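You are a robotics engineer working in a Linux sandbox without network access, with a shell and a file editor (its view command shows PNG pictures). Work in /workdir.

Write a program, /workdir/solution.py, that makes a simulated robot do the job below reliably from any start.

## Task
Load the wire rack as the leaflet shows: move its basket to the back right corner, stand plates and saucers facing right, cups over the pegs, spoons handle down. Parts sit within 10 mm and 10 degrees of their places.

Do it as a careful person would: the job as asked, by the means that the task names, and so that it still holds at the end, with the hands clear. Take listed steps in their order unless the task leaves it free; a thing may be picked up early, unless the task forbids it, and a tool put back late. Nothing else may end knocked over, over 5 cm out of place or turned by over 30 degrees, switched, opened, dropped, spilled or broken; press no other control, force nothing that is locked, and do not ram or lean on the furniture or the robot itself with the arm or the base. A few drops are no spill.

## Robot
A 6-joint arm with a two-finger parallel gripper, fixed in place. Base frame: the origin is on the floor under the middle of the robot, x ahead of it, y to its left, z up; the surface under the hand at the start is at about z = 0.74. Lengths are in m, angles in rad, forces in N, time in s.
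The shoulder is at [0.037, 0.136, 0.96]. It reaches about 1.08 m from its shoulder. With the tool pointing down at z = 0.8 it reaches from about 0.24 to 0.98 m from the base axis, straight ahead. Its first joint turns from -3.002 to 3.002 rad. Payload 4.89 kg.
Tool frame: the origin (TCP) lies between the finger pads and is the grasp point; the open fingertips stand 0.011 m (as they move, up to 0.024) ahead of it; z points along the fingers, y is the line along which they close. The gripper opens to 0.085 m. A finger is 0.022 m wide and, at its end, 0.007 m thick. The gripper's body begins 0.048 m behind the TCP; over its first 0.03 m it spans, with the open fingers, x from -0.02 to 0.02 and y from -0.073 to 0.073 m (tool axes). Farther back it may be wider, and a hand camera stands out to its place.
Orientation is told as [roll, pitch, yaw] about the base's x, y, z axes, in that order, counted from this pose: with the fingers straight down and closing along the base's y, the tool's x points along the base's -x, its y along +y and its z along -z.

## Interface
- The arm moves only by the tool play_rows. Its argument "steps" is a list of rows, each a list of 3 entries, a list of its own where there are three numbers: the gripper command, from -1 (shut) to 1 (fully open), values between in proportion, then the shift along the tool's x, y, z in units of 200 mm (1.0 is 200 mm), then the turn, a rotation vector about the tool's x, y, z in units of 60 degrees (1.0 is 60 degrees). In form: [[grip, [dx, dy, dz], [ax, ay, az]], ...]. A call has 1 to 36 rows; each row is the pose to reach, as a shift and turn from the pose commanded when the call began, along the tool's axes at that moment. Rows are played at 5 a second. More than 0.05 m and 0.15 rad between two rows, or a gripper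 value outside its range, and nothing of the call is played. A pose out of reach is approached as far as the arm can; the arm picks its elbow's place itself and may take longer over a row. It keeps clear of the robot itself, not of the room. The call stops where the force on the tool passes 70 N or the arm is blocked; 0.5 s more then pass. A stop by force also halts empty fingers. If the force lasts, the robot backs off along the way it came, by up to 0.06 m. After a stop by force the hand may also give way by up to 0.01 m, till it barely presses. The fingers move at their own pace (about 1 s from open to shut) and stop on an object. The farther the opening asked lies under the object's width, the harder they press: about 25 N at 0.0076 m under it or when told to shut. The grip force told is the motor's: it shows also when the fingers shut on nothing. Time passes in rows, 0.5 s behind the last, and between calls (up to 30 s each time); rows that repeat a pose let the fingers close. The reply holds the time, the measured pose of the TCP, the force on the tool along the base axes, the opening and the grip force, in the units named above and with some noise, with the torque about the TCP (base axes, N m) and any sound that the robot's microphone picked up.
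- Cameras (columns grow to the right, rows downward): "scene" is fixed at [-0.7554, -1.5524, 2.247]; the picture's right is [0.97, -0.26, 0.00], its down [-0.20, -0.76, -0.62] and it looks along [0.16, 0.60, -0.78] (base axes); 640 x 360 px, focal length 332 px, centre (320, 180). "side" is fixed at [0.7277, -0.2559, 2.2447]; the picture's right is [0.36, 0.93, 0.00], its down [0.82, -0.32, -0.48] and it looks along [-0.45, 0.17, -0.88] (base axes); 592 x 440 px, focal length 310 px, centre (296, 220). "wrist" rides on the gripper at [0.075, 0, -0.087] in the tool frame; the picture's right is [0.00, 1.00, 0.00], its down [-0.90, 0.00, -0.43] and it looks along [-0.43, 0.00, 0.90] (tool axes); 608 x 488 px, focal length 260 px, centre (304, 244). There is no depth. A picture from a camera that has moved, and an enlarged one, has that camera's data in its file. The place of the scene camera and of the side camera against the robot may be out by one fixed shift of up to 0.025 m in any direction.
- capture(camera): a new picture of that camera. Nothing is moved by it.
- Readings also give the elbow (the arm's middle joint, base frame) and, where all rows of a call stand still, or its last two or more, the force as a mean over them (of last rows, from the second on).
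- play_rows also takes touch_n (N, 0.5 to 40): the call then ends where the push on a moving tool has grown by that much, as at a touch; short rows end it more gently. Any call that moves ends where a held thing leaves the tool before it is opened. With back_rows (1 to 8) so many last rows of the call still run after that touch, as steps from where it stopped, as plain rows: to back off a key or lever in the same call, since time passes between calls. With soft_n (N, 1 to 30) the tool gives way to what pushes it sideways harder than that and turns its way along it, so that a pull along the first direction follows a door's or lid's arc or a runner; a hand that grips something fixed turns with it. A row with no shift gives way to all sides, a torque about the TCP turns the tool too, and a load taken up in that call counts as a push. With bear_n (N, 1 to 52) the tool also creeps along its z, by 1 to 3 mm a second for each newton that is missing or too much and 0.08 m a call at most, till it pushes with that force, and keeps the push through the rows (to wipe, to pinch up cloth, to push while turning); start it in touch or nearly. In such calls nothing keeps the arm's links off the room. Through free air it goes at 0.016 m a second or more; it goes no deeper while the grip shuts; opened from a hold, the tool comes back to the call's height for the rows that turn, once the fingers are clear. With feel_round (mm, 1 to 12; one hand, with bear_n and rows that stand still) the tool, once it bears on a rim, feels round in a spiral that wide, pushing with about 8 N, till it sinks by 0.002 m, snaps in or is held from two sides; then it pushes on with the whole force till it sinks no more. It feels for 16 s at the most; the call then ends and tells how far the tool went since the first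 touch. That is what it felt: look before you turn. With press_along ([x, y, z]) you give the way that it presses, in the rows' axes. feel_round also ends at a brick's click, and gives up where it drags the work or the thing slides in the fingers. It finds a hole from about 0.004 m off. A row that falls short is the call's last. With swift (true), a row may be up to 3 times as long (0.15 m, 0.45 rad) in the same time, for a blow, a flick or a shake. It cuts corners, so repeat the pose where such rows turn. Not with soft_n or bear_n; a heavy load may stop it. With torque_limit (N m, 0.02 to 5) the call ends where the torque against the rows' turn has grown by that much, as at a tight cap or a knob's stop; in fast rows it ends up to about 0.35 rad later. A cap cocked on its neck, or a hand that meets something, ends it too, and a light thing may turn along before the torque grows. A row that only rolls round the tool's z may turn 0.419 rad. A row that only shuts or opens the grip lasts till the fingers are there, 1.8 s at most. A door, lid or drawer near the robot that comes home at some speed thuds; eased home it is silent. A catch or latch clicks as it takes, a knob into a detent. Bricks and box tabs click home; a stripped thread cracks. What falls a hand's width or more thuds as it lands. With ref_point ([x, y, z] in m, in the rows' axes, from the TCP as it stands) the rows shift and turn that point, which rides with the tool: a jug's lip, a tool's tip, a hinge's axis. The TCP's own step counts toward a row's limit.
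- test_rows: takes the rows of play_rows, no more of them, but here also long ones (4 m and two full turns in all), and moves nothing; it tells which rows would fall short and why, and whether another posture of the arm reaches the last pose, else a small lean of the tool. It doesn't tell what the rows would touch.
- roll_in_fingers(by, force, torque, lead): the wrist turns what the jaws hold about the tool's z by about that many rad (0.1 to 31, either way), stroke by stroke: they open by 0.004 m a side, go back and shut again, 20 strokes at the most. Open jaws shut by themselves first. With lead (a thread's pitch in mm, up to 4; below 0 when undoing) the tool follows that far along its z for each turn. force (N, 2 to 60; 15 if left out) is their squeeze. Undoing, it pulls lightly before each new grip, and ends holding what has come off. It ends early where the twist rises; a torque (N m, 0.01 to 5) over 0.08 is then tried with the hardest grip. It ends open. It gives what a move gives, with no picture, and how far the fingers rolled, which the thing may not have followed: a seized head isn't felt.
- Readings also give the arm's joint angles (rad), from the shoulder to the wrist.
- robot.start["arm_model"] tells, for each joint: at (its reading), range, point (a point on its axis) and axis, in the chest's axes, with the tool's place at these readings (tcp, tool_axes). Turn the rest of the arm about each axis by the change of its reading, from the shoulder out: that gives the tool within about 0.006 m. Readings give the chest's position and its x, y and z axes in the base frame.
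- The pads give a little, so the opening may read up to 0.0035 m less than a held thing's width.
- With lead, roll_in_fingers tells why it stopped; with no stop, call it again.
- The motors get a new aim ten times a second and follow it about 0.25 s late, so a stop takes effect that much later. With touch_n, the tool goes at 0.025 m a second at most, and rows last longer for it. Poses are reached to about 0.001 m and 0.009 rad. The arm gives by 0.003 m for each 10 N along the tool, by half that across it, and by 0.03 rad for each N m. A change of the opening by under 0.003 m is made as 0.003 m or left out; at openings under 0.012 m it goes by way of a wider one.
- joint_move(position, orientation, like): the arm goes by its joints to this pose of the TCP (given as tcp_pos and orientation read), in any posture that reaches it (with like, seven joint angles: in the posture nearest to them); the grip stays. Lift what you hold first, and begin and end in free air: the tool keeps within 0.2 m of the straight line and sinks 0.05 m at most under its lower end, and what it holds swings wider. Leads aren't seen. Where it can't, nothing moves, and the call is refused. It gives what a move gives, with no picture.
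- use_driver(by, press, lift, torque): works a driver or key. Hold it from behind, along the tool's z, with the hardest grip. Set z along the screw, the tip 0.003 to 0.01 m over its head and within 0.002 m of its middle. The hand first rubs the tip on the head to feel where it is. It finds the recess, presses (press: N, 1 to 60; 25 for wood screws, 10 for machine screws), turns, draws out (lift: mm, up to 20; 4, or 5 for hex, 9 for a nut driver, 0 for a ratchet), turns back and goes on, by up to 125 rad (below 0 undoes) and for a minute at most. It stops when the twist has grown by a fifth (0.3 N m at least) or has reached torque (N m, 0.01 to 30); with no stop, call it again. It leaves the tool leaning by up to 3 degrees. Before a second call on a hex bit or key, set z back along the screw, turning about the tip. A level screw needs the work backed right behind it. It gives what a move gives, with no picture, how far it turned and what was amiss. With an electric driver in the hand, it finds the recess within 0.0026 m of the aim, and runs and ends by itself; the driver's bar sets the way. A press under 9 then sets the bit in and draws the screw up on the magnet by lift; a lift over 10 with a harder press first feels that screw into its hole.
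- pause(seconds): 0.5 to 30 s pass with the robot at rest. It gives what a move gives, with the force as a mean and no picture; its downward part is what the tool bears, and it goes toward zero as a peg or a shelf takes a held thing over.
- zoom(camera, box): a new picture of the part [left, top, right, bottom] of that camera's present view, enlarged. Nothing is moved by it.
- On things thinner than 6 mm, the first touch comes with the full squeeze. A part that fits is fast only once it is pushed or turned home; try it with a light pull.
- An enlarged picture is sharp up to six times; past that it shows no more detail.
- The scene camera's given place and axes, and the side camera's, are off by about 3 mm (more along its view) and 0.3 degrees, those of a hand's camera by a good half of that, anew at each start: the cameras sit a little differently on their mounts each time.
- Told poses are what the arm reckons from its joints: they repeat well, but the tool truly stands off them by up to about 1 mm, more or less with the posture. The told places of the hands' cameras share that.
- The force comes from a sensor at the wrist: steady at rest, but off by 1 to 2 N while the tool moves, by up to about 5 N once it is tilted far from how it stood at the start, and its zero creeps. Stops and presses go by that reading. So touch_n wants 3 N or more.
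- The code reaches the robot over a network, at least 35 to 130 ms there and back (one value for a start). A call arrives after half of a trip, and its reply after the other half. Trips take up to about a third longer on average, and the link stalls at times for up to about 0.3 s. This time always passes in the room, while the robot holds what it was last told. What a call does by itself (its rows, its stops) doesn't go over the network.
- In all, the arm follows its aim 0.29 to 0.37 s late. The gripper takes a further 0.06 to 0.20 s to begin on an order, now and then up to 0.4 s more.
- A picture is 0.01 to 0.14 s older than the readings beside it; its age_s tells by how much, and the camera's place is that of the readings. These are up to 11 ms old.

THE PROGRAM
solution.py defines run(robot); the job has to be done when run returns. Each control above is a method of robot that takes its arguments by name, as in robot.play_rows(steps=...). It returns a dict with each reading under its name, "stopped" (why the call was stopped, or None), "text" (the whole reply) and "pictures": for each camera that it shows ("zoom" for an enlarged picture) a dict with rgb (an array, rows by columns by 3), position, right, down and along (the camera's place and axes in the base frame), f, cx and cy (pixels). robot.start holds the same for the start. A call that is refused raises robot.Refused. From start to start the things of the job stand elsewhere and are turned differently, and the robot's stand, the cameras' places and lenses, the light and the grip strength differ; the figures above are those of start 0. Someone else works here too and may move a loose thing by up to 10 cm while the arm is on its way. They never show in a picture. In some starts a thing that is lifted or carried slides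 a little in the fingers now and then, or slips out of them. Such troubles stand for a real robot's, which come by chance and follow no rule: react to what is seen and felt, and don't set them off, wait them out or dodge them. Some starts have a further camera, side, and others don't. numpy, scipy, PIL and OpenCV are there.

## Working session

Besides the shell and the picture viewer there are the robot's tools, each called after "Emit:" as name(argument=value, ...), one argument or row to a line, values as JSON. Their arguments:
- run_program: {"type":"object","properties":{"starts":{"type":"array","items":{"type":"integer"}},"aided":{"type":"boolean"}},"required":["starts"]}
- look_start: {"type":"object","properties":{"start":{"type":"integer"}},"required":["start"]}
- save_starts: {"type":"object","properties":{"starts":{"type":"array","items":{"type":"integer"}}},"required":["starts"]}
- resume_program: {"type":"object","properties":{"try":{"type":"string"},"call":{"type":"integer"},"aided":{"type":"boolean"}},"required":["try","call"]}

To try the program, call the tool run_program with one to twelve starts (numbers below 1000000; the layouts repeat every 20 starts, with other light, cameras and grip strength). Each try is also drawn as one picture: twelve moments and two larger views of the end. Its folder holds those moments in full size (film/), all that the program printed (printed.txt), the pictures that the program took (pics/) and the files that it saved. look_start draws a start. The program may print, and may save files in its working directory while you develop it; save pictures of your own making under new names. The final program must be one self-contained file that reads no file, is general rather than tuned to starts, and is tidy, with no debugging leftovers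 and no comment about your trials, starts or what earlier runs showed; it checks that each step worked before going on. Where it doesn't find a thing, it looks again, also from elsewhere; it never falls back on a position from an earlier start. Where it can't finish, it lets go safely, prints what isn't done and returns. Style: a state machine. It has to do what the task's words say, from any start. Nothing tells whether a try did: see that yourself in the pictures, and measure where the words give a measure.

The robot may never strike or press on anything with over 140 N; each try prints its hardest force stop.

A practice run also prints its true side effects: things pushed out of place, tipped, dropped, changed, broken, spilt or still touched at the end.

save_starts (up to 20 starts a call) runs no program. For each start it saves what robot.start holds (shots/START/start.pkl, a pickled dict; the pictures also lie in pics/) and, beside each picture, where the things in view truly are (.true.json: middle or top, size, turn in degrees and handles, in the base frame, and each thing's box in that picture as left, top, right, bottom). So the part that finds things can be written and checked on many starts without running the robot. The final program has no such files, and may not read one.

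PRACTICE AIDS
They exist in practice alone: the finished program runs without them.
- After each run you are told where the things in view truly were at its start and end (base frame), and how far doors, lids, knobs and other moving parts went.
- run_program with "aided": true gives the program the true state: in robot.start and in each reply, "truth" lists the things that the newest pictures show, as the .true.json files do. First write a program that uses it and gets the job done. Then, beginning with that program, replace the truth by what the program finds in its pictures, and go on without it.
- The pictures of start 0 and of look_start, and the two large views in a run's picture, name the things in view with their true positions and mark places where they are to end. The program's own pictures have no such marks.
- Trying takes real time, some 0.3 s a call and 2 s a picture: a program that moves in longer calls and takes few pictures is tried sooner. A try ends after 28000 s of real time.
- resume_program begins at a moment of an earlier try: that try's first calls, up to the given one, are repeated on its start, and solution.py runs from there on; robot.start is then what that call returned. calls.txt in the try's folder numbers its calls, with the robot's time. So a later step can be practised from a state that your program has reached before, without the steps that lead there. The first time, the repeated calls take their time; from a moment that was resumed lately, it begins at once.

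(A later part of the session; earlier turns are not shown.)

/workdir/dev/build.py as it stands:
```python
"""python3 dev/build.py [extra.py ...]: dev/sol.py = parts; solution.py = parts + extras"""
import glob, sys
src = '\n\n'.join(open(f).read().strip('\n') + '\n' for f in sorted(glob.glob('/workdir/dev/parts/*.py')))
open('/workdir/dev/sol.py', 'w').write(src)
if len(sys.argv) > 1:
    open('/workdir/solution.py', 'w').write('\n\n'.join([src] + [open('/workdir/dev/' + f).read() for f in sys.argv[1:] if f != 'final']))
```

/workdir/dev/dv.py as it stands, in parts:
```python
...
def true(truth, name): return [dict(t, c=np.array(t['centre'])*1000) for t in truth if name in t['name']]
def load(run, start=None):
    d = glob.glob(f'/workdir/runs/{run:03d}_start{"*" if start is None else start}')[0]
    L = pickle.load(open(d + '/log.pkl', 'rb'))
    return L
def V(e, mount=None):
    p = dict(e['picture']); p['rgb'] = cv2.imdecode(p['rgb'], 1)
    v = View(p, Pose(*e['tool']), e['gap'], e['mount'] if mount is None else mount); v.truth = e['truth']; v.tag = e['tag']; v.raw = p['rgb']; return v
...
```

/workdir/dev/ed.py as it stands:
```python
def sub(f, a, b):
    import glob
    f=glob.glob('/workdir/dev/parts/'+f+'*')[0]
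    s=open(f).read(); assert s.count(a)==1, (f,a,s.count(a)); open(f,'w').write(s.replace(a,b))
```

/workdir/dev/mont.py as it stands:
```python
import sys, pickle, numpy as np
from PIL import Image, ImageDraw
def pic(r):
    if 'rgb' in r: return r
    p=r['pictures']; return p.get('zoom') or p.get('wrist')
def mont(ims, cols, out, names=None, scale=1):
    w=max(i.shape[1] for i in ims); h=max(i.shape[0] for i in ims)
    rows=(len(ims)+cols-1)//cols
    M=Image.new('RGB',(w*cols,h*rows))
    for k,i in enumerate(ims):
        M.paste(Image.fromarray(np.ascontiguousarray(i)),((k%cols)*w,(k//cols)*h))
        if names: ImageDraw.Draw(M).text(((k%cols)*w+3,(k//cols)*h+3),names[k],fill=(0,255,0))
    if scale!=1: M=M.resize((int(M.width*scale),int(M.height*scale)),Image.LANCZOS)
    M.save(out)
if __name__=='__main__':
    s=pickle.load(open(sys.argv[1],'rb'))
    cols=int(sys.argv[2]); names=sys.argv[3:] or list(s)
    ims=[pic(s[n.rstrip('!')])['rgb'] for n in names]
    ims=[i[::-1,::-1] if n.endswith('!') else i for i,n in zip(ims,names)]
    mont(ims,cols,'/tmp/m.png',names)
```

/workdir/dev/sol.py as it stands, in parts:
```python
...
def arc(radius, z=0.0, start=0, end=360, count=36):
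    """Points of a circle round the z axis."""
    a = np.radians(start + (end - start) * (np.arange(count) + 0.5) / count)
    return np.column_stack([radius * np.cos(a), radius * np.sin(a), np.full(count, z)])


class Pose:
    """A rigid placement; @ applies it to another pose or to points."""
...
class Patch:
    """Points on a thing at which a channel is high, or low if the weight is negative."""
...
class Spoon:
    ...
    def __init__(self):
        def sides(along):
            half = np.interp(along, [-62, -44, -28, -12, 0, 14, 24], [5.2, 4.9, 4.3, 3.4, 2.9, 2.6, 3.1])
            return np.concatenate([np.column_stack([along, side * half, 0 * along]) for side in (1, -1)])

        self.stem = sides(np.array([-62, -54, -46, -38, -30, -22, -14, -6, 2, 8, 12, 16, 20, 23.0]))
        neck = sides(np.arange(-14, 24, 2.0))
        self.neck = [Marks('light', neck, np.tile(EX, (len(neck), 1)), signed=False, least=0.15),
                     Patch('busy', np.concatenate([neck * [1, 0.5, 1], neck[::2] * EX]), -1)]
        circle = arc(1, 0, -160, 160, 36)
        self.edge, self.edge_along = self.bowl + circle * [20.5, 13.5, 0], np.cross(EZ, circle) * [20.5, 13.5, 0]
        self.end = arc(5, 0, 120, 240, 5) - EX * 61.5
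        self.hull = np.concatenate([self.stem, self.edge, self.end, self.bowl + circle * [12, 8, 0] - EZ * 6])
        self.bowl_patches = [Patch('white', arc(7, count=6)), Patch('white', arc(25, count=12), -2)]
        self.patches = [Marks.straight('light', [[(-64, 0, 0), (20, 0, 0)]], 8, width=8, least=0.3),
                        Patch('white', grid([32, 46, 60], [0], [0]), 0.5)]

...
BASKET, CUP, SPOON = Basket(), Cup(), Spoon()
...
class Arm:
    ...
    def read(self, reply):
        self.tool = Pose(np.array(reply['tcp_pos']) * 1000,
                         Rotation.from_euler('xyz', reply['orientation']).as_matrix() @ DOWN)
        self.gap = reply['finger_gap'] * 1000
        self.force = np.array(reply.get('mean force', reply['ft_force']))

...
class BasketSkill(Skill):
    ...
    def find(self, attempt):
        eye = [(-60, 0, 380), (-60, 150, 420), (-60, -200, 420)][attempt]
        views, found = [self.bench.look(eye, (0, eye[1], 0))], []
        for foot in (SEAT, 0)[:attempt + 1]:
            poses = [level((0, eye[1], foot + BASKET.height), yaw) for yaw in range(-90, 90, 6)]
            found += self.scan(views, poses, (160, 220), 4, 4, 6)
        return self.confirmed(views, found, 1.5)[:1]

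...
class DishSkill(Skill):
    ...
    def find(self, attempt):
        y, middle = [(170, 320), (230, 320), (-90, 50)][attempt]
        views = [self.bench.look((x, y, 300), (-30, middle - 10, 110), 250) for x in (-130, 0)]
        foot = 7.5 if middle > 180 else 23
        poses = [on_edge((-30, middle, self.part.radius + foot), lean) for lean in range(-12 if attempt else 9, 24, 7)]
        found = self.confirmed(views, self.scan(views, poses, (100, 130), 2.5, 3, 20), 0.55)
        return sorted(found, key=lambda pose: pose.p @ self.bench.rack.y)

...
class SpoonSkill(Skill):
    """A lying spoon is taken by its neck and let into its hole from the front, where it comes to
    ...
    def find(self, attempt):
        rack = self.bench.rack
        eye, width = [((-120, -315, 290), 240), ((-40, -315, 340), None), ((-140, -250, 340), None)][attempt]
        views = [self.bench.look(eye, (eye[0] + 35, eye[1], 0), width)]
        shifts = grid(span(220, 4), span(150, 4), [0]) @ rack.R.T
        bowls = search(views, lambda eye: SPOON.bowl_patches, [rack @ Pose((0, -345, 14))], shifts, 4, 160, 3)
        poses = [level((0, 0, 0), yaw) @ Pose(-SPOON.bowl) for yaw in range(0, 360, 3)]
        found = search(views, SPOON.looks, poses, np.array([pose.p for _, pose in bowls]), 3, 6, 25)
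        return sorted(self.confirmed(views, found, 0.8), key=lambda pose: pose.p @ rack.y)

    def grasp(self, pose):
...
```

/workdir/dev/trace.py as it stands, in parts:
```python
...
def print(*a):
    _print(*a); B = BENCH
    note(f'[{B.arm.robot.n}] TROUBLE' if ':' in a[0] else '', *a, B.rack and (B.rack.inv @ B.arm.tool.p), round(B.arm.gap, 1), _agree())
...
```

```bash
cd /workdir; grep -v -E "^  rack|touch|felt|^      " runs/019_start15/log.txt | cut -c1-170
```

```text
survey [737.5 133.9 762.3] -0.1 [ 0.4  2.6  2.8  0.2 -0.   0.1] [0.39, 0.43, 0.36]
[15] basket find 1 [-57.7  58.1  82. ] y-0.2 t0.0 | T[-58  58  82] y-90 t0 [0.6, 0.44, 0.27, 0.42]
  [22] took 11.6 yaw-0 [-58.3  57.2  82.1] y-0.1 t0.0 | T[-58  58  82] y-90 t0 [0.89]
  hand [102.7 -86.7 247.6] y-0.0 t0.8 | T[103 -86 247] y-90 t0 [0.75, 0.61, 0.49, 0.76]
[39] basket exam GOOD [103.6 -84.6  82. ] y0.0 t0.0 | T[105 -84  82] y-90 t0 [0.61, 0.86, 0.86]
[43] plate 1 find 3 [-30.6 260.4  82.6] l15.6 y-90 | T[-30 262  83] y-90 t74 [0.62, 0.54, 0.48]
  [51] took 4.0 yaw-0 [-30.8 260.8  82.6] l15.7 y-90 | T[-30 262  83] y-90 t75 [0.88]
  hand [-58.  158.2 270.9] l6.2 y-90 | T[-57 160 264] y-92 t84 [0.86, 0.57]
[68] plate 1 exam GOOD [-57.4 145.4  96.2] l15.1 y-90 | T[-57 146  97] y-90 t75 [0.94, 0.94, 0.62]
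[73] plate 2 find 2 [-29.8 295.6  82.4] l15.5 y-90 | T[-29 297  83] y-90 t74 [0.81, 0.47]
  [81] took 4.0 yaw0 [-30.  295.4  82.7] l15.8 y-90 | T[-29 296  83] y-90 t75 [0.9]
  hand [-59.5 125.1 266.4] l7.9 y-91 | T[-58 125 274] y-90 t84 [0.9, 0.54]
[98] plate 2 exam GOOD [-57.7 114.2  96. ] l15.0 y-90 | T[-57 115  97] y-87 t75 [0.94, 0.61, 0.94]
[103] plate 3 find 1 [-29.9 398.4  82.6] l16.3 y-90 | T[-30 400  83] y-90 t74 [0.47]
  [111] took 4.0 yaw0 [-30.4 398.8  82.6] l15.7 y-90 | T[-30 399  84] y-90 t75 [0.85]
  hand [-60.   94.7 265.7] l7.6 y-91 | T[-58  94 275] y-91 t84 [0.9, 0.51]
[128] plate 3 exam GOOD [-57.4  83.5  96.3] l14.8 y-90 | T[-57  84  97] y-87 t75 [0.96, 0.96, 0.59]
[133] saucer 1 find 3 [-29.5 223.6  72. ] l15.5 y-90 | T[-29 225  73] y-90 t74 [0.77, 0.31, 0.79]
  [141] took 4.4 yaw-0 [-30.3 223.6  71.5] l15.7 y-90 | T[-29 225  73] y-90 t76 [0.81]
  hand [-55.8  62.5 253.9] l6.2 y-90 | T[-56  62 263] y-91 t85 [0.83, 0.46]
[161] saucer 1 exam GOOD [-57.6  49.3  85.2] l15.5 y-90 | T[-57  50  86] y-96 t75 [0.77, 0.77, 0.47]
[166] saucer 2 find 2 [-30.  326.7  72.1] l15.8 y-90 | T[-30 328  73] y-90 t74 [0.79, 0.37]
  [174] took 4.4 yaw-0 [-30.5 326.8  71.1] l16.0 y-90 | T[-30 328  73] y-90 t75 [0.81]
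  hand [-57.2  32.1 256.4] l7.1 y-90 | T[-57  32 264] y-92 t85 [0.75, 0.45]
[194] saucer 2 exam GOOD [-57.9  19.1  86.7] l12.7 y-90 | T[-57  20  87] y-93 t77 [0.8, 0.56, 0.8]
[199] saucer 3 find 1 [-30.1 361.5  71.3] l15.8 y-90 | T[-30 363  73] y-90 t74 [0.79]
  [207] took 4.4 yaw-1 [-31.4 359.9  69.8] l13.7 y-91 | T[-30 360  74] y-91 t77 [0.67]
  hand [-57.    1.7 256.5] l8.1 y-90 | T[-57   0 267] y-94 t84 [0.81, 0.43]
[227] saucer 3 exam GOOD [-57.5 -11.7  86.1] l13.7 y-90 | T[-57 -11  87] y-94 t77 [0.8, 0.81, 0.52]
[232] cup 1 find 4 [  30.9 -263.8   30.6] t0.0 | T[  31 -263   30] y-90 t0 [0.81, 0.58, 0.65, 0.72]
  [240] took 51.2 yaw-45 [  30.3 -263.4   29.9] t0.3 | T[  31 -263   30] y-90 t0 [0.79, 0.77]
  hand [ 84.  123.8 163.9] t0.2 | T[ 85 125 165] y-180 t0 [0.79, 0.62, 0.77, 0.33]
[259] cup 1 exam GOOD [ 86.2 126.2  49.4] t0.8 | T[ 87 127  50] y-180 t0 [0.9]
[263] cup 2 find 3 [ 117.9 -264.9   30. ] t0.0 | T[ 119 -264   30] y-90 t0 [0.65, 0.55, 0.65]
[266] TROUBLE cup 2: it is no longer where it was seen [ 118.3 -265.5   91.8] 70.4 [0.0]
[271] cup 2 find 3 [  24.9 -259.    30.7] t0.0 | T[  25 -258   30] y-91 t0 [0.88, 0.53, 0.71]
  [279] took 51.2 yaw-45 [  23.7 -259.2   30. ] t0.2 | T[  24 -259   30] y-91 t0 [0.79, 0.79]
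  hand [ 85.4  34.8 160.2] t0.9 | T[ 86  36 161] y-90 t0 [0.79, 0.63, 0.79, 0.41]
[298] cup 2 exam GOOD [85.4 36.2 49.6] t0.8 | T[86 37 50] y-90 t0 [0.88]
[302] cup 3 find 2 [  30.6 -363.9   30. ] t0.0 | T[  31 -364   30] y-90 t0 [0.57, 0.71]
  [310] took 53.2 yaw0 [  30.3 -365.3   29.6] t0.2 | T[  31 -365   30] y-90 t0 [0.83, 0.79]
  hand [   4.6 -126.   168.2] t0.5 | T[   5 -126  169] y30 t0 [0.81, 0.58, 0.79, 0.25]
[329] cup 3 exam GOOD [   6.8 -127.3   49.2] t2.8 | T[   6 -127   50] y30 t0 [0.86]
[333] cup 4 find 1 [ 118.3 -364.1   29.9] t0.0 | T[ 119 -364   30] y-90 t0 [0.6]
  [341] took 53.2 yaw-0 [ 118.9 -364.2   29.4] t0.2 | T[ 119 -365   30] y-90 t0 [0.63, 0.69]
  hand [ -87.  -126.9  169.4] t0.2 | T[ -85 -126  170] y135 t0 [0.83, 0.62, 0.79, 0.4]
[360] cup 4 exam GOOD [ -83.5 -125.6   49.4] t0.7 | T[ -83 -125   50] y136 t0 [0.9]
[363] basket exam GOOD [103.9 -84.5  82. ] y0.0 t0.0 | T[105 -84  82] y-90 t0 [0.46, 0.94, 0.94]
[365] spoon 1 find 1 [ -86.2 -236.9   10.8] y0 | T[ -86 -236   11] y0 t0 [0.93]
  [373] took 7.2 yaw6 [ -85.9 -237.2   10.8] y-0 | T[ -85 -237   11] y1 t0 [0.98]
[388] spoon 1 exam bad [110.  -14.9  87.8] lean[11. -1.] f-169 | T[112 -14  89] y-7 t80 [0.93, 0.49, 0.47]
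[391] basket exam GOOD [103.7 -84.4  82. ] y-0.3 t0.0 | T[105 -84  82] y-90 t0 [0.46, 0.86, 0.88]
  [396] took 7.2 yaw-90 [106.4 -15.4  87.6] lean[-0. -1.] f180 | T[108 -13  90] y-133 t90 []
[415] spoon 1 exam GOOD [107.6 -20.   89.6] lean[ 5. -0.] f-1 | T[110 -19  90] y1 t95 [0.92, 0.42, 0.83]
[418] basket exam GOOD [103.8 -84.6  82.1] y-0.2 t0.0 | T[105 -84  82] y-90 t0 [0.45, 0.89, 0.89]
[423] spoon 4 find 2 [ -86.3 -343.    10.8] y-0 | T[ -86 -343   11] y0 t0 [0.63, 0.62, 0.36, 0.39]
  [431] took 6.8 yaw0 [ -86.1 -343.1   10.8] y-0 | T[ -85 -344   11] y1 t0 [0.98]
[446] spoon 4 exam bad [ 109.6 -153.    86.6] lean[ 10. -14.] f-179 | T[ 111 -152   87] y-52 t79 [0.83, 0.55, 0.45]
[449] basket exam GOOD [103.7 -84.4  82. ] y-0.2 t0.0 | T[105 -84  82] y-90 t0 [0.45, 0.89, 0.9]
  [454] took 7.2 yaw-90 [ 105.9 -152.2   86.4] lean[ -0. -14.] f180 | T[ 106 -153   89] y-91 t90 []
[473] spoon 4 exam GOOD [ 107.5 -151.9   89.3] lean[5. 0.] f-0 | T[ 109 -152   90] y0 t95 [0.86, 0.91, 0.56]
[476] basket exam GOOD [104.  -84.6  81.9] y-0.2 t0.0 | T[105 -84  82] y-90 t0 [0.46, 0.86, 0.86]
[481] spoon 2 find 1 [ -86.  -289.5   10.8] y0 | T[ -86 -289   11] y0 t0 [0.63]
  [489] took 6.8 yaw0 [ -86.1 -289.7   10.8] y-0 | T[ -85 -290   11] y1 t1 [1.0]
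[504] spoon 2 exam bad [110.3 -55.6  87.3] lean[ 11. -10.] f177 | T[112 -55  88] y-44 t79 [0.58, 0.77, 0.42]
[507] basket exam GOOD [103.8 -84.5  82. ] y-0.2 t0.0 | T[104 -84  82] y-90 t0 [0.46, 0.81, 0.81]
  [512] took 6.8 yaw-90 [106.3 -55.4  87.1] lean[ -0. -11.] f180 | T[107 -55  89] y-90 t90 []
[537] spoon 2 exam GOOD [107.2 -57.8  89.3] lean[6. 0.] f2 | T[108 -57  90] y0 t95 [0.49, 0.58, 0.64, 0.83, 0.54, 0.61]
[540] basket exam GOOD [103.8 -85.3  82. ] y-0.2 t0.0 | T[105 -85  82] y-90 t0 [0.45, 0.83, 0.83]
[547] TROUBLE spoon 3: none is to be seen [ -64.4 -249.5  253.1] 32.0 []
[551] basket exam GOOD [104.  -85.4  82.1] y-0.3 t0.0 | T[105 -85  82] y-90 t0 [0.45, 0.82, 0.82]
[558] TROUBLE spoon 3: none is to be seen [ -63.8 -249.2  253.3] 32.0 []
[562] basket exam GOOD [103.9 -85.4  82. ] y-0.2 t0.0 | T[105 -85  82] y-90 t0 [0.46, 0.84, 0.84]
[566] plate 1 exam GOOD [-58.  144.7  95.8] l15.3 y-90 | T[-58 146  97] y-90 t75 [0.48, 0.43, 0.37]
[571] plate 2 exam GOOD [-57.8 116.   95.7] l13.2 y-90 | T[-58 115  97] y-87 t75 [0.56, 0.49, 0.47]
[576] plate 3 exam GOOD [-57.8  83.4  96.1] l14.1 y-90 | T[-58  84  97] y-87 t75 [0.64, 0.59, 0.51]
[581] saucer 1 exam GOOD [-58.2  47.2  86.4] l16.4 y-90 | T[-58  50  86] y-96 t75 [0.41, 0.43, 0.4]
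[586] saucer 2 exam GOOD [-58.1  16.8  85.2] l16.3 y-90 | T[-57  20  87] y-93 t77 [0.43, 0.42, 0.44]
[591] saucer 3 exam GOOD [-57.8 -12.6  86. ] l13.7 y-90 | T[-57 -11  87] y-94 t76 [0.83, 0.5, 0.83]
[596] cup 1 exam GOOD [ 85.7 126.2  49.5] t0.6 | T[ 86 127  50] y-180 t0 [0.88]
[600] cup 2 exam GOOD [84.9 36.2 49.4] t0.5 | T[85 37 50] y-90 t0 [0.88]
[604] cup 3 exam GOOD [   6.4 -127.4   49.5] t2.5 | T[   6 -127   50] y30 t0 [0.86]
[608] cup 4 exam GOOD [ -83.4 -126.2   49.4] t0.7 | T[ -83 -125   50] y136 t0 [0.89]
[614] spoon 1 exam GOOD [108.2 -21.1  89.4] lean[4. 0.] f-1 | T[110 -20  90] y0 t95 [0.89, 0.48, 0.51]
[620] spoon 4 exam GOOD [ 107.3 -152.8   89.6] lean[ 5. -0.] f-0 | T[ 109 -152   90] y0 t95 [0.89, 0.87, 0.84]
[621] TROUBLE Not done: spoon 3 [ 72.3 -58.4 328.7] 32.0 []
```

```bash
cd /workdir && grep -v -E "^  rack|touch|felt|^      " runs/019_start6/log.txt | cut -c1-170
```

```text
survey [322.2 439.  760.3] 44.67 [-2.  -0.9 -1.6  0.1  0.1  0.2] [0.57, 0.56, 0.33]
[15] basket find 1 [-57.7  58.4  82. ] y0.3 t0.0 | T[-58  59  84] y-90 t0 [0.48, 0.28]
  [22] took 11.5 yaw0 [-58.4  57.1  82.2] y0.0 t0.0 | T[-58  58  84] y-90 t0 [0.88]
  hand [101.7 -86.7 248.8] y-0.2 t0.9 | T[102 -84 250] y-90 t0 [0.79, 0.77, 0.55, 0.74]
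[39] basket exam GOOD [103.9 -85.5  82.1] y-0.2 t0.0 | T[104 -84  84] y-90 t0 [0.65, 0.93, 0.93]
[43] plate 1 find 3 [-30.7 261.   83.2] l15.3 y-90 | T[-31 263  85] y-90 t74 [0.53, 0.52, 0.63]
  [51] took 4.5 yaw-0 [-31.2 261.2  82.7] l15.7 y-90 | T[-32 262  86] y-90 t75 [0.9]
  hand [-57.6 155.3 264.7] l6.7 y-90 | T[-58 156 275] y-92 t84 [0.81, 0.57]
[68] plate 1 exam GOOD [-57.6 144.9  96.7] l13.7 y-90 | T[-59 147  99] y-91 t76 [0.96, 0.59, 0.57]
[73] plate 2 find 2 [-30.1 295.1  83.4] l15.1 y-90 | T[-31 297  85] y-90 t74 [0.48, 0.83]
  [81] took 4.0 yaw0 [-30.9 295.8  82.8] l15.7 y-90 | T[-31 297  85] y-90 t75 [0.89]
  hand [-59.1 124.3 265.4] l7.6 y-91 | T[-57 125 276] y-85 t84 [0.9, 0.51]
[100] plate 2 exam GOOD [-57.5 113.9  96.6] l14.9 y-90 | T[-59 116  99] y-84 t75 [0.96, 0.63, 0.58]
[105] plate 3 find 1 [-30.1 398.9  83.1] l15.0 y-90 | T[-32 401  85] y-90 t74 [0.48]
  [113] took 4.0 yaw0 [-31.6 399.2  82.7] l15.6 y-90 | T[-32 401  86] y-90 t75 [0.88]
  hand [-58.7  94.3 265.3] l7.0 y-91 | T[-58  94 275] y-88 t84 [0.88, 0.52]
[130] plate 3 exam GOOD [-57.4  82.6  96.7] l14.9 y-90 | T[-58  85  99] y-89 t75 [0.94, 0.62, 0.55]
[135] saucer 1 find 3 [-29.8 223.3  73.1] l15.3 y-90 | T[-31 225  75] y-90 t74 [0.82, 0.74, 0.38]
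  [143] took 4.5 yaw-0 [-31.  223.7  71.5] l15.7 y-90 | T[-30 225  75] y-91 t76 [0.82]
  hand [-55.   62.9 252.9] l5.8 y-91 | T[-56  63 266] y-90 t85 [0.95, 0.47]
[163] saucer 1 exam GOOD [-57.4  49.7  86.5] l13.5 y-90 | T[-57  52  89] y-98 t77 [0.71, 0.72, 0.47]
[168] saucer 2 find 2 [-30.3 326.1  73.4] l15.4 y-90 | T[-31 329  75] y-90 t74 [0.81, 0.38]
  [176] took 4.5 yaw0 [-31.1 327.5  71.4] l16.0 y-90 | T[-32 329  75] y-90 t76 [0.73]
  hand [-56.3  32.6 256.2] l7.1 y-90 | T[-57  32 268] y-93 t85 [0.82, 0.45]
[194] saucer 2 exam GOOD [-57.4  18.2  87.5] l12.8 y-90 | T[-58  22  89] y-99 t77 [0.83, 0.82, 0.5]
[199] saucer 3 find 1 [-29.8 361.2  72.3] l15.1 y-90 | T[-31 364  75] y-90 t74 [0.69]
  [207] took 4.5 yaw0 [-29.6 360.2  70.6] l13.6 y-90 | T[-31 361  76] y-90 t78 [0.61]
  hand [-59.6   1.8 254.4] l6.7 y-89 | T[-61   2 266] y-85 t85 [0.75, 0.4]
[225] saucer 3 exam GOOD [-57.2 -12.5  86.9] l13.1 y-90 | T[-58 -10  89] y-96 t77 [0.75, 0.77, 0.5]
[230] cup 1 find 4 [  31.2 -265.6   30.4] t0.0 | T[  32 -263   32] y-90 t0 [0.61, 0.58, 0.62, 0.53]
  [238] took 53.1 yaw-0 [  31.  -264.4   29.9] t0.4 | T[  32 -263   32] y-90 t0 [0.77, 0.77]
  hand [ 80.4 121.9 165.8] t1.8 | T[ 82 124 170] y-225 t1 [0.65, 0.75, 0.77, 0.29]
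[257] cup 1 exam GOOD [ 87.7 126.5  49.1] t0.6 | T[ 87 128  52] y-225 t0 [0.94]
[261] cup 2 find 3 [ 118.2 -266.6   30. ] t0.0 | T[ 119 -263   32] y-90 t0 [0.59, 0.6, 0.6]
  [269] took 53.1 yaw-0 [ 118.8 -266.3   29.4] t0.0 | T[ 119 -265   32] y-90 t0 [0.75, 0.69]
  hand [ 84.4  34.6 168.3] t0.7 | T[ 85  37 171] y-134 t0 [0.79, 0.63, 0.62, 0.41]
[288] cup 2 exam GOOD [85.2 36.7 49.3] t0.4 | T[85 38 52] y-134 t0 [0.88]
[292] cup 3 find 2 [  30.9 -364.5   30.1] t0.0 | T[  33 -363   32] y-90 t0 [0.65, 0.62]
  [300] took 53.1 yaw0 [  31.3 -365.5   29.8] t0.3 | T[  33 -365   32] y-90 t0 [0.77, 0.75]
  hand [   3.4 -127.5  168.7] t0.9 | T[   4 -126  171] y-150 t0 [0.75, 0.67, 0.69, 0.47]
[319] cup 3 exam GOOD [   6.5 -125.1   49.4] t1.0 | T[   6 -123   52] y-150 t0 [0.88]
[323] cup 4 find 1 [ 118.4 -364.1   29.6] t0.0 | T[ 120 -362   32] y-90 t0 [0.61]
[326] TROUBLE cup 4: it is no longer where it was seen [ 118.  -363.8   91.6] 70.4 [0.0]
[331] cup 4 find 1 [  68.6 -294.2   30.5] t0.0 | T[  70 -292   32] y-91 t0 [0.62]
  [339] took 53.1 yaw0 [  68.9 -294.2   29.7] t0.2 | T[  70 -294   32] y-91 t0 [0.79, 0.77]
  hand [ -84.8 -125.6  169. ] t0.4 | T[ -85 -123  171] y-46 t0 [0.81, 0.79, 0.63, 0.29]
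[358] cup 4 exam GOOD [ -85.4 -125.8   49.8] t0.3 | T[ -86 -124   52] y-46 t0 [0.92]
[361] basket exam GOOD [103.8 -85.4  82. ] y-0.1 t0.0 | T[104 -84  84] y-90 t0 [0.44, 0.93, 0.92]
[363] spoon 1 find 3 [ -86.3 -343.6   10.8] y0 | T[ -85 -341   13] y0 t0 [0.97, 0.88, 0.83]
  [371] took 6.7 yaw0 [ -86.9 -343.4   10.8] y0 | T[ -86 -343   13] y1 t0 [0.95]
[386] spoon 1 exam bad [111.4 -17.   88.1] lean[10.  9.] f161 | T[110 -15  91] y42 t84 [0.8, 0.8, 0.57]
[389] basket exam GOOD [103.8 -85.7  82.1] y-0.3 t0.0 | T[104 -84  84] y-90 t0 [0.44, 0.92, 0.92]
  [394] took 7.2 yaw-90 [106.6 -16.3  87.8] lean[0. 9.] f180 | T[106 -15  92] y91 t90 []
[413] spoon 1 exam bad [108.3 -20.5  90.1] lean[11. -1.] f-0 | T[111 -19  92] y-1 t98 [0.71, 0.55, 0.45]
[416] basket exam GOOD [105.  -85.8  82.1] y-1.7 t0.0 | T[106 -84  84] y-92 t0 [0.43, 0.9, 0.9]
  [421] took 6.7 yaw90 [104.6 -20.2  88.7] lean[ 0. -1.] f0 | T[105 -18  92] y-6 t91 []
[440] spoon 1 exam bad [111.6 -22.2  90.1] lean[ 4. -0.] f-1 | T[111 -20  92] y-3 t94 [0.81, 0.69, 0.78]
[443] basket exam GOOD [105.1 -85.8  82. ] y-1.6 t0.0 | T[105 -84  84] y-92 t0 [0.46, 0.85, 0.86]
  [448] took 6.7 yaw90 [104.5 -22.2  89.8] lean[ 0. -0.] f0 | T[104 -19  92] y-188 t90 []
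[467] spoon 1 exam bad [112.  -19.6  89.8] lean[ 3. -0.] f-0 | T[111 -17  92] y-2 t95 [0.82, 0.81, 0.76]
[470] basket exam GOOD [105.1 -85.8  82. ] y-1.6 t0.0 | T[106 -84  84] y-92 t0 [0.48, 0.88, 0.89]
  [475] took 6.7 yaw90 [104.5 -20.   89.5] lean[ 0. -0.] f0 | T[104 -17  92] y35 t90 []
[494] spoon 1 exam bad [112.5 -21.   89.7] lean[ 4. -0.] f-1 | T[111 -19  92] y-3 t95 [0.78, 0.73, 0.58]
[497] basket exam GOOD [105.1 -85.8  82.1] y-1.6 t0.0 | T[106 -84  84] y-92 t0 [0.45, 0.86, 0.88]
  [502] took 6.7 yaw90 [104.6 -20.9  89.4] lean[ 0. -0.] f0 | T[105 -18  92] y-190 t90 []
[521] spoon 1 exam bad [111.2 -19.1  89.5] lean[ 5. -1.] f0 | T[112 -17  92] y-3 t94 [0.77, 0.75, 0.78]
[524] basket exam GOOD [105.  -85.9  82.1] y-1.6 t0.0 | T[105 -84  84] y-92 t0 [0.46, 0.88, 0.86]
  [529] took 6.7 yaw90 [104.5 -19.1  89.1] lean[ 0. -1.] f0 | T[104 -17  92] y11 t91 []
[548] spoon 1 exam bad [111.4 -20.6  90.2] lean[ 4. -0.] f-0 | T[110 -18  92] y-2 t95 [0.77, 0.77, 0.42]
[551] basket exam GOOD [105.2 -85.8  82.1] y-1.4 t0.0 | T[106 -84  84] y-91 t0 [0.46, 0.88, 0.88]
  [556] took 6.7 yaw90 [104.4 -20.4  89.8] lean[ 0. -0.] f0 | T[103 -18  92] y46 t90 []
[575] spoon 1 exam bad [111.3 -20.7  89.6] lean[ 5. -0.] f-1 | T[111 -19  92] y-2 t95 [0.75, 0.73, 0.45]
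[578] basket exam GOOD [105.1 -85.8  82.1] y-1.3 t0.0 | T[105 -84  84] y-91 t0 [0.47, 0.86, 0.86]
[580] spoon 4 find 2 [ -86.2 -290.8   10.8] y-0 | T[ -86 -289   13] y0 t0 [0.88, 0.81]
  [588] took 6.7 yaw-0 [ -87.1 -290.8   10.8] y-0 | T[ -86 -290   13] y1 t0 [0.98]
[603] spoon 4 exam bad [ 110.4 -150.    87.3] lean[11. 12.] f166 | T[ 110 -147   90] y50 t84 [0.89, 0.73, 0.38]
[606] basket exam GOOD [105.  -85.7  82. ] y-1.3 t0.0 | T[105 -84  84] y-91 t0 [0.46, 0.8, 0.79]
  [611] took 6.7 yaw-90 [ 105.9 -149.2   87. ] lean[ 0. 12.] f180 | T[ 106 -146   91] y91 t90 []
[630] spoon 4 exam bad [ 108.4 -153.9   89.5] lean[ 8. -0.] f-0 | T[ 109 -151   92] y-1 t97 [0.89, 0.52, 0.55]
[633] basket exam GOOD [105.9 -85.7  82.1] y-0.5 t0.0 | T[106 -84  84] y-90 t0 [0.46, 0.77, 0.77]
  [638] took 6.7 yaw90 [ 102.9 -154.2   88.6] lean[ 0. -0.] f0 | T[ 103 -151   92] y-27 t90 []
[657] spoon 4 exam GOOD [ 110.1 -151.2   89.4] lean[ 5. -0.] f1 | T[ 110 -149   92] y-1 t95 [0.86, 0.88, 0.85]
[660] basket exam GOOD [105.7 -85.6  82.1] y-0.2 t0.0 | T[106 -84  84] y-90 t0 [0.45, 0.78, 0.78]
[662] spoon 2 find 1 [ -86.2 -237.3   10.8] y-0 | T[ -85 -235   13] y0 t0 [0.86]
  [673] took 7.2 yaw6 [ -87.3 -236.8   10.8] y-0 | T[ -86 -237   14] y1 t0 [0.96]
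[674] TROUBLE spoon 2: there is no room for the hand [ -67.  -242.7   70.5] 7.2 []
[674] TROUBLE spoon 2: there is no room for the hand [ -67.  -242.7   70.5] 7.2 []
[682] basket exam GOOD [105.6 -85.7  82.1] y-0.4 t0.0 | T[105 -84  84] y-90 t0 [0.44, 0.76, 0.77]
[684] spoon 2 find 1 [ -86.6 -239.3   10.8] y1 | T[ -85 -237   13] y1 t0 [0.87]
  [695] took 7.2 yaw5 [ -87.5 -239.1   10.8] y1 | T[ -86 -239   14] y2 t2 [0.96]
[710] spoon 2 exam bad [114.  -58.3  87.8] lean[  9. -10.] f174 | T[112 -55  90] y-44 t79 [0.77, 0.54, 0.5]
[713] basket exam GOOD [105.8 -86.3  82. ] y-0.2 t0.0 | T[106 -84  84] y-90 t0 [0.43, 0.78, 0.76]
  [718] took 6.7 yaw-90 [108.3 -57.7  87.7] lean[  0. -10.] f-180 | T[108 -56  91] y-91 t90 []
[743] spoon 2 exam bad NONE T[110 -60  92] y0 t94 [0.58, 0.52, 0.55, 0.45, 0.52, 0.45]
[746] basket exam GOOD [105.3 -87.3  82.1] y-0.5 t0.0 | T[105 -85  84] y-90 t0 [0.42, 0.75, 0.74]
[753] TROUBLE spoon 2: none is to be seen [ -65.5 -248.9  252.8] 32.0 [0.55, 0.4]
[766] spoon 2 exam bad [110.9 -62.9  90.4] lean[ 2. -0.] f0 | T[110 -60  92] y0 t94 [0.51, 0.42, 0.52, 0.78, 0.58, 0.48]
[769] basket exam GOOD [105.5 -87.5  82.1] y-0.5 t0.0 | T[105 -85  84] y-90 t0 [0.43, 0.76, 0.73]
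  [774] took 6.7 yaw90 [103.4 -63.1  90.2] lean[ 0. -0.] f0 | T[103 -61  92] y-178 t89 []
[793] spoon 2 exam GOOD [109.9 -59.7  90.1] lean[ 4. -0.] f-1 | T[110 -58  92] y0 t94 [0.83, 0.49, 0.51]
[796] basket exam GOOD [105.6 -87.4  82.1] y-0.5 t0.0 | T[105 -85  84] y-90 t0 [0.47, 0.73, 0.73]
[801] spoon 3 find 1 [ -85.8 -397.    10.8] y-0 | T[ -85 -395   13] y0 t0 [0.56, 0.34, 0.35]
  [809] took 6.7 yaw0 [ -86.7 -396.7   10.8] y-0 | T[ -85 -397   13] y1 t1 [0.95]
[824] spoon 3 exam bad [ 112.6 -116.3   87.2] lean[10.  9.] f165 | T[ 112 -114   91] y43 t83 [0.49, 0.52, 0.91]
[827] basket exam GOOD [105.5 -87.8  82. ] y-0.3 t0.0 | T[105 -85  84] y-90 t0 [0.44, 0.74, 0.74]
  [832] took 6.7 yaw-90 [ 107.8 -115.6   86.9] lean[ 0. 10.] f-180 | T[ 108 -114   92] y95 t91 []
[851] spoon 3 exam GOOD [ 109.8 -115.7   89.7] lean[ 6. -1.] f0 | T[ 110 -114   92] y-1 t96 [0.79, 0.57, 0.5]
[854] basket exam GOOD [105.5 -87.9  82.1] y-0.4 t0.0 | T[106 -85  84] y-90 t0 [0.42, 0.74, 0.74]
[858] plate 1 exam GOOD [-58.5 145.7  96.8] l13.2 y-90 | T[-60 147  99] y-91 t76 [0.48, 0.46, 0.4]
[863] plate 2 exam GOOD [-58.7 114.3  96.9] l14.0 y-90 | T[-60 116  99] y-84 t75 [0.52, 0.5, 0.45]
[868] plate 3 exam GOOD [-58.3  83.5  97.3] l13.3 y-90 | T[-59  85  99] y-89 t75 [0.62, 0.57, 0.44]
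[873] saucer 1 exam GOOD [-58.6  51.1  85.2] l12.4 y-89 | T[-58  52  89] y-98 t77 [0.43, 0.43, 0.35]
[878] saucer 2 exam GOOD [-58.6  16.   87. ] l15.5 y-90 | T[-59  21  89] y-99 t77 [0.43, 0.41, 0.49]
[883] saucer 3 exam GOOD [-58.2 -12.7  86.5] l13.4 y-90 | T[-58 -10  89] y-96 t77 [0.82, 0.82, 0.52]
[888] cup 1 exam GOOD [ 87.4 127.7  48.7] t0.4 | T[ 87 129  52] y-225 t0 [0.92]
[892] cup 2 exam GOOD [84.6 36.8 49.3] t0.3 | T[84 38 52] y-134 t0 [0.9]
[896] cup 3 exam GOOD [   5.9 -125.9   49.4] t0.9 | T[   5 -124   52] y-150 t0 [0.9]
[900] cup 4 exam GOOD [ -85.3 -127.5   49.8] t0.3 | T[ -86 -125   52] y-46 t0 [0.94]
[906] spoon 1 exam bad [110.4 -22.6  89.9] lean[ 6. -0.] f-1 | T[109 -20  92] y0 t96 [0.75, 0.75, 0.54]
[912] spoon 4 exam GOOD [ 109.7 -153.1   89.7] lean[ 5. -0.] f0 | T[ 109 -151   92] y0 t95 [0.87, 0.89, 0.49]
[924] spoon 2 exam bad [111.7 -60.5  90.5] lean[ 1. -1.] f1 | T[110 -58  92] y0 t94 [0.52, 0.54, 0.8, 0.52, 0.52, 0.79]
[925] TROUBLE Not done: spoon 1, spoon 2 [ 92.7 -35.5 330.7] 32.0 []
```

```bash
cd /workdir && cat > /tmp/a.py <<'EOF'
exec(open('/workdir/dev/dv.py').read())
ims=[];names=[]
for st in (15,6):
    L=load(19,st)
    for i,e in enumerate(L):
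        if 'find' in e['tag'] and e.get('place') and 'spoon' in e['place']:
            print(st,i,e['n'],e['place'],round(e['picture']['f']))
            if e['n'] in (365,420,423,542,544,547,363,798,801): ims.append(V(e).raw); names.append(f"{st} {i} {e['n']}")
mont(ims,3,'/tmp/m.png',names)
EOF
python3 /tmp/a.py
```

```text
15 92 365 spoon 1 564
15 104 420 spoon 4 563
15 105 423 spoon 4 260
15 117 478 spoon 2 563
15 118 481 spoon 2 260
15 133 542 spoon 3 563
15 134 545 spoon 3 260
15 135 547 spoon 3 260
15 138 553 spoon 3 563
15 139 556 spoon 3 260
15 140 558 spoon 3 260
6 92 363 spoon 1 563
6 134 580 spoon 4 566
6 151 662 spoon 2 563
6 155 684 spoon 2 566
6 170 748 spoon 2 564
6 171 751 spoon 2 260
6 172 753 spoon 2 260
6 186 798 spoon 3 566
6 187 801 spoon 3 260
```

View /tmp/m.png

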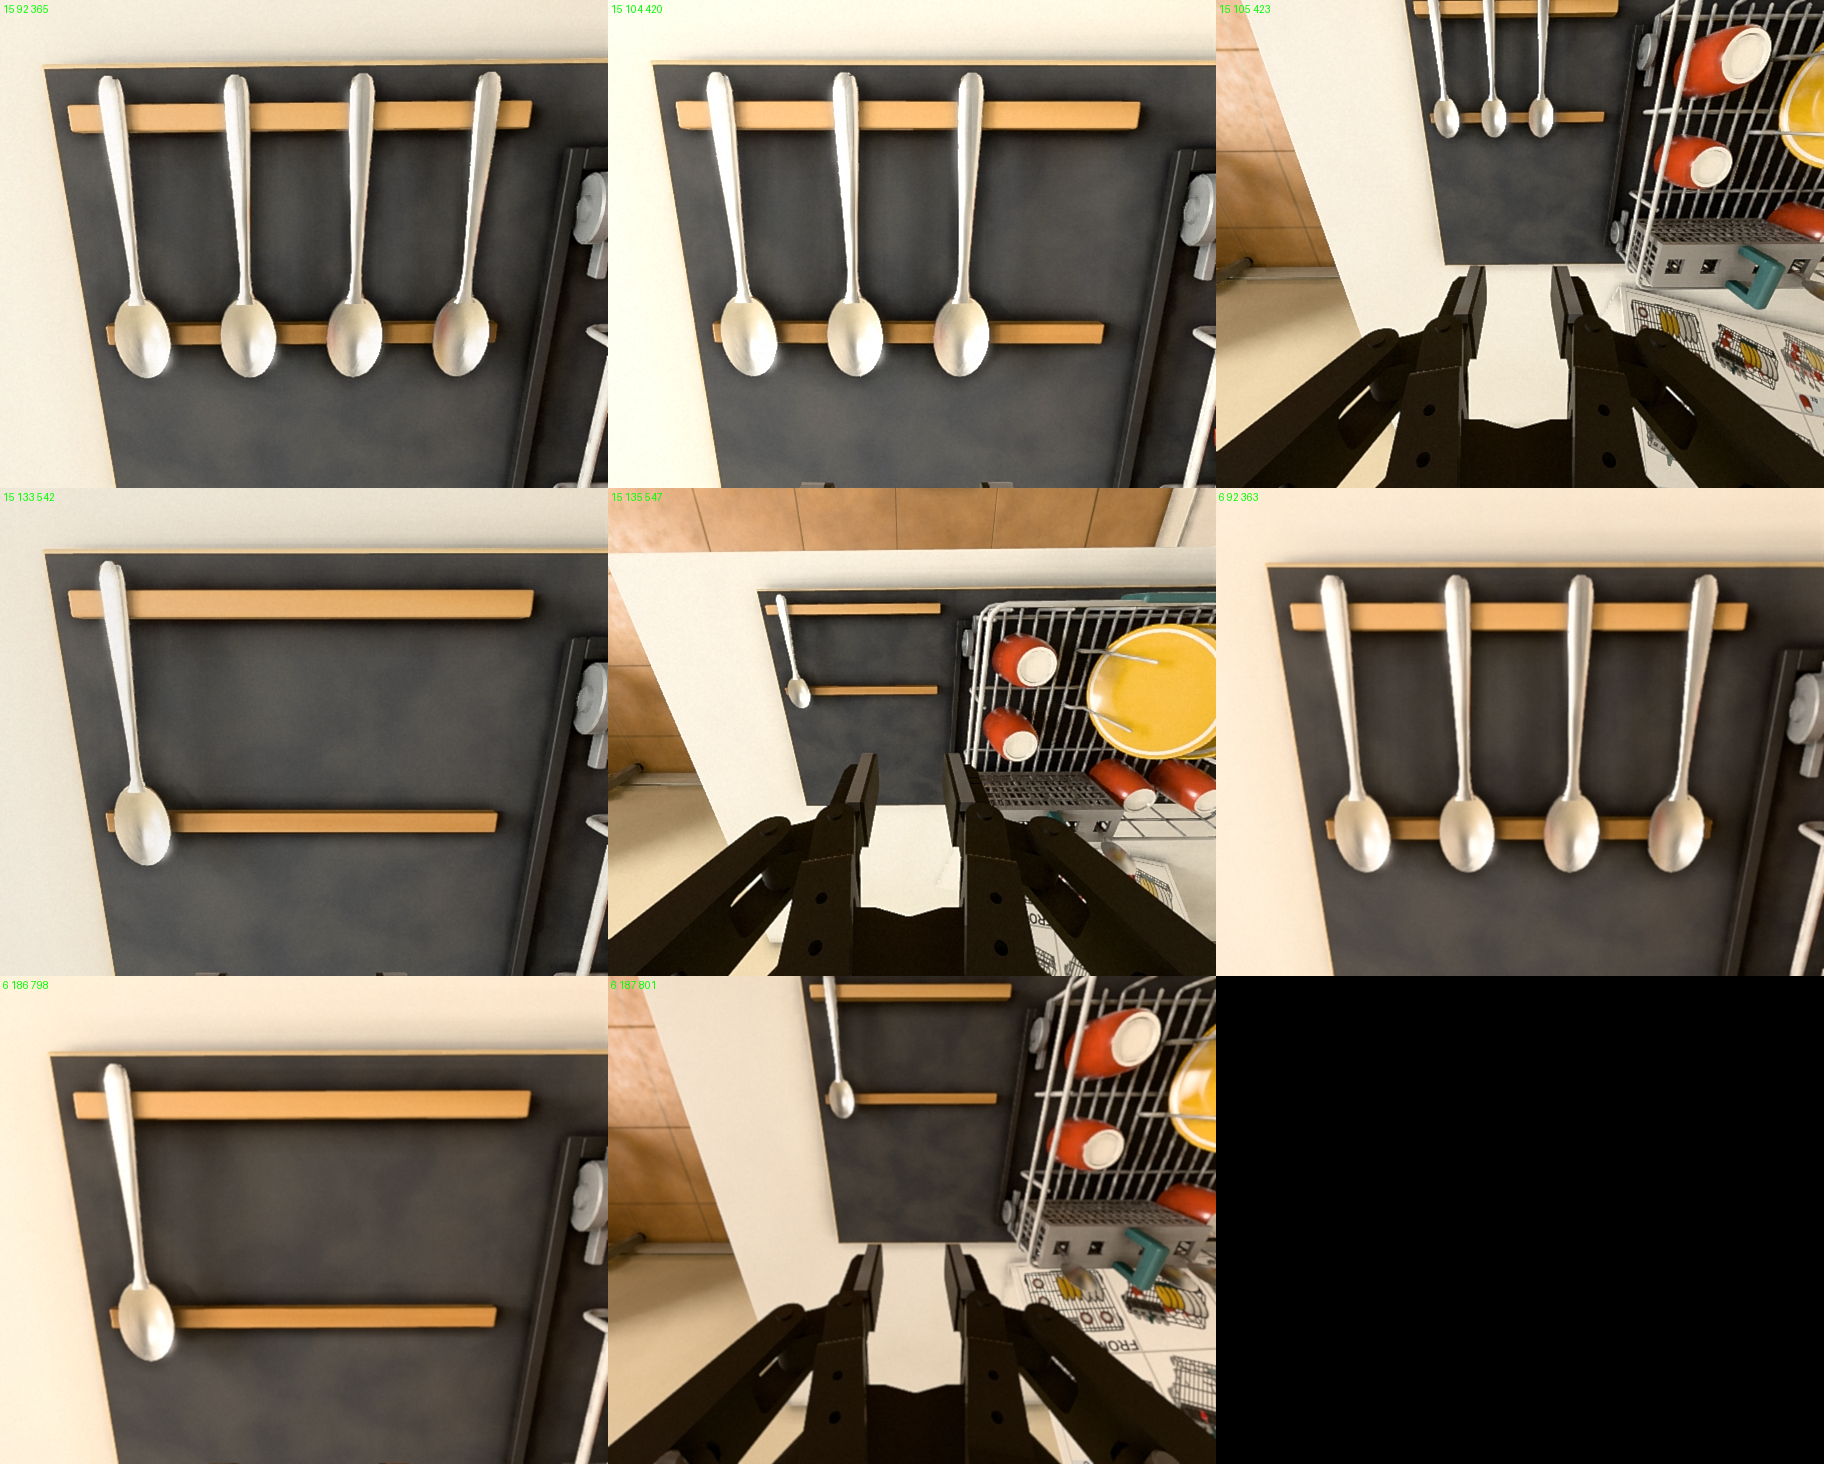

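```bash
cd /workdir && python3 - <<'EOF'
exec(open('/workdir/dev/ed.py').read())
sub('40','''[Patch('white', arc(7, count=6)), Patch('white', arc(25, count=12), -2)]''','''[Patch('plain', arc(7, count=6)), Patch('plain', arc(25, count=12), -1.2)]''')
sub('60','''key=lambda pose: pose.p @ rack.y)
''','''key=lambda pose: -pose.p @ rack.y)
''')
EOF
cat > /tmp/a.py <<'EOF'
exec(open('/workdir/dev/dv.py').read())
class B: pass
for run,st in [(15,0),(16,0),(18,11),(19,15),(19,6),(14,0),(14,2),(14,8),(14,10)]:
    L=load(run,st)
    for i,e in enumerate(L):
        if ('find' in e['tag'] and e.get('place') and 'spoon' in e['place']) or (run==14 and 'spoon' in e['tag']):
            v=V(e); 
            if 'rack' not in e: print(run,st,e['tag']); continue
            rack=Pose(*e['rack']); b=B(); b.arm=None; b.rack=rack; b.look=lambda *a: v
            t0=time.time(); r=SpoonSkill(b,SPOON).find(0)
            T=[t for t in true(e['truth'],'spoon') if t['tilt']<20]
            print(run,st,i,round(v.f),len(r),'of',len(T),[round(float(min(np.linalg.norm(t['c']-p@(0,0,-2.4)) for t in T)),1) if T else 'X' for p in r],round(time.time()-t0,1))
EOF
python3 /tmp/a.py
```

```text
15 0 97 566 4 of 4 [1.4, 1.5, 1.5, 1.6] 0.4
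15 0 114 561 3 of 3 [1.3, 1.4, 1.4] 0.4
15 0 125 564 3 of 3 [1.4, 1.3, 1.1] 0.3
15 0 133 561 2 of 2 [1.4, 1.5] 0.3
16 0 109 562 4 of 4 [0.5, 0.6, 0.6, 0.7] 0.2
16 0 155 561 3 of 3 [0.5, 0.5, 0.7] 0.3
16 0 192 563 2 of 2 [0.4, 0.5] 0.2
16 0 196 561 2 of 2 [0.4, 0.5] 0.2
16 0 200 562 2 of 2 [0.5, 1.1] 0.2
16 0 204 564 2 of 2 [0.5, 0.9] 0.2
16 0 208 563 2 of 2 [0.4, 0.6] 0.2
16 0 212 566 2 of 2 [0.3, 1.5] 0.2
16 0 216 563 2 of 2 [0.5, 1.1] 0.2
16 0 220 564 2 of 2 [0.7, 0.8] 0.2
16 0 224 563 2 of 2 [0.5, 1.5] 0.2
18 11 19 560 3 of 4 [2.6, 2.5, 2.5] 0.4
18 11 36 566 3 of 3 [2.7, 2.6, 2.5] 0.4
18 11 78 563 2 of 2 [2.5, 2.5] 0.4
18 11 100 562 1 of 1 [2.7] 0.4
19 15 92 564 3 of 4 [0.6, 0.8, 0.9] 0.4
19 15 104 563 3 of 3 [0.4, 0.5, 0.7] 0.4
19 15 105 260 0 of 3 [] 0.4
19 15 117 563 2 of 2 [0.4, 0.6] 0.4
19 15 118 260 1 of 2 [0.3] 0.4
19 15 133 563 1 of 1 [0.9] 0.2
19 15 134 260 0 of 1 [] 0.2
19 15 135 260 1 of 1 [0.8] 0.2
19 15 138 563 1 of 1 [0.7] 0.3
19 15 139 260 1 of 1 [2.2] 0.2
19 15 140 260 1 of 1 [0.6] 0.2
19 6 92 563 4 of 4 [3.0, 3.1, 3.3, 3.2] 0.2
19 6 134 566 3 of 3 [3.0, 3.0, 3.1] 0.2
19 6 151 563 2 of 2 [3.0, 3.1] 0.2
19 6 155 566 2 of 2 [3.4, 3.2] 0.2
19 6 170 564 1 of 1 [3.2] 0.2
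19 6 171 260 0 of 1 [] 0.2
19 6 172 260 0 of 1 [] 0.2
19 6 186 566 1 of 1 [3.1] 0.2
19 6 187 260 1 of 1 [3.2] 0.3
14 0 spoons
14 2 spoons
14 8 spoons
14 10 spoons
```

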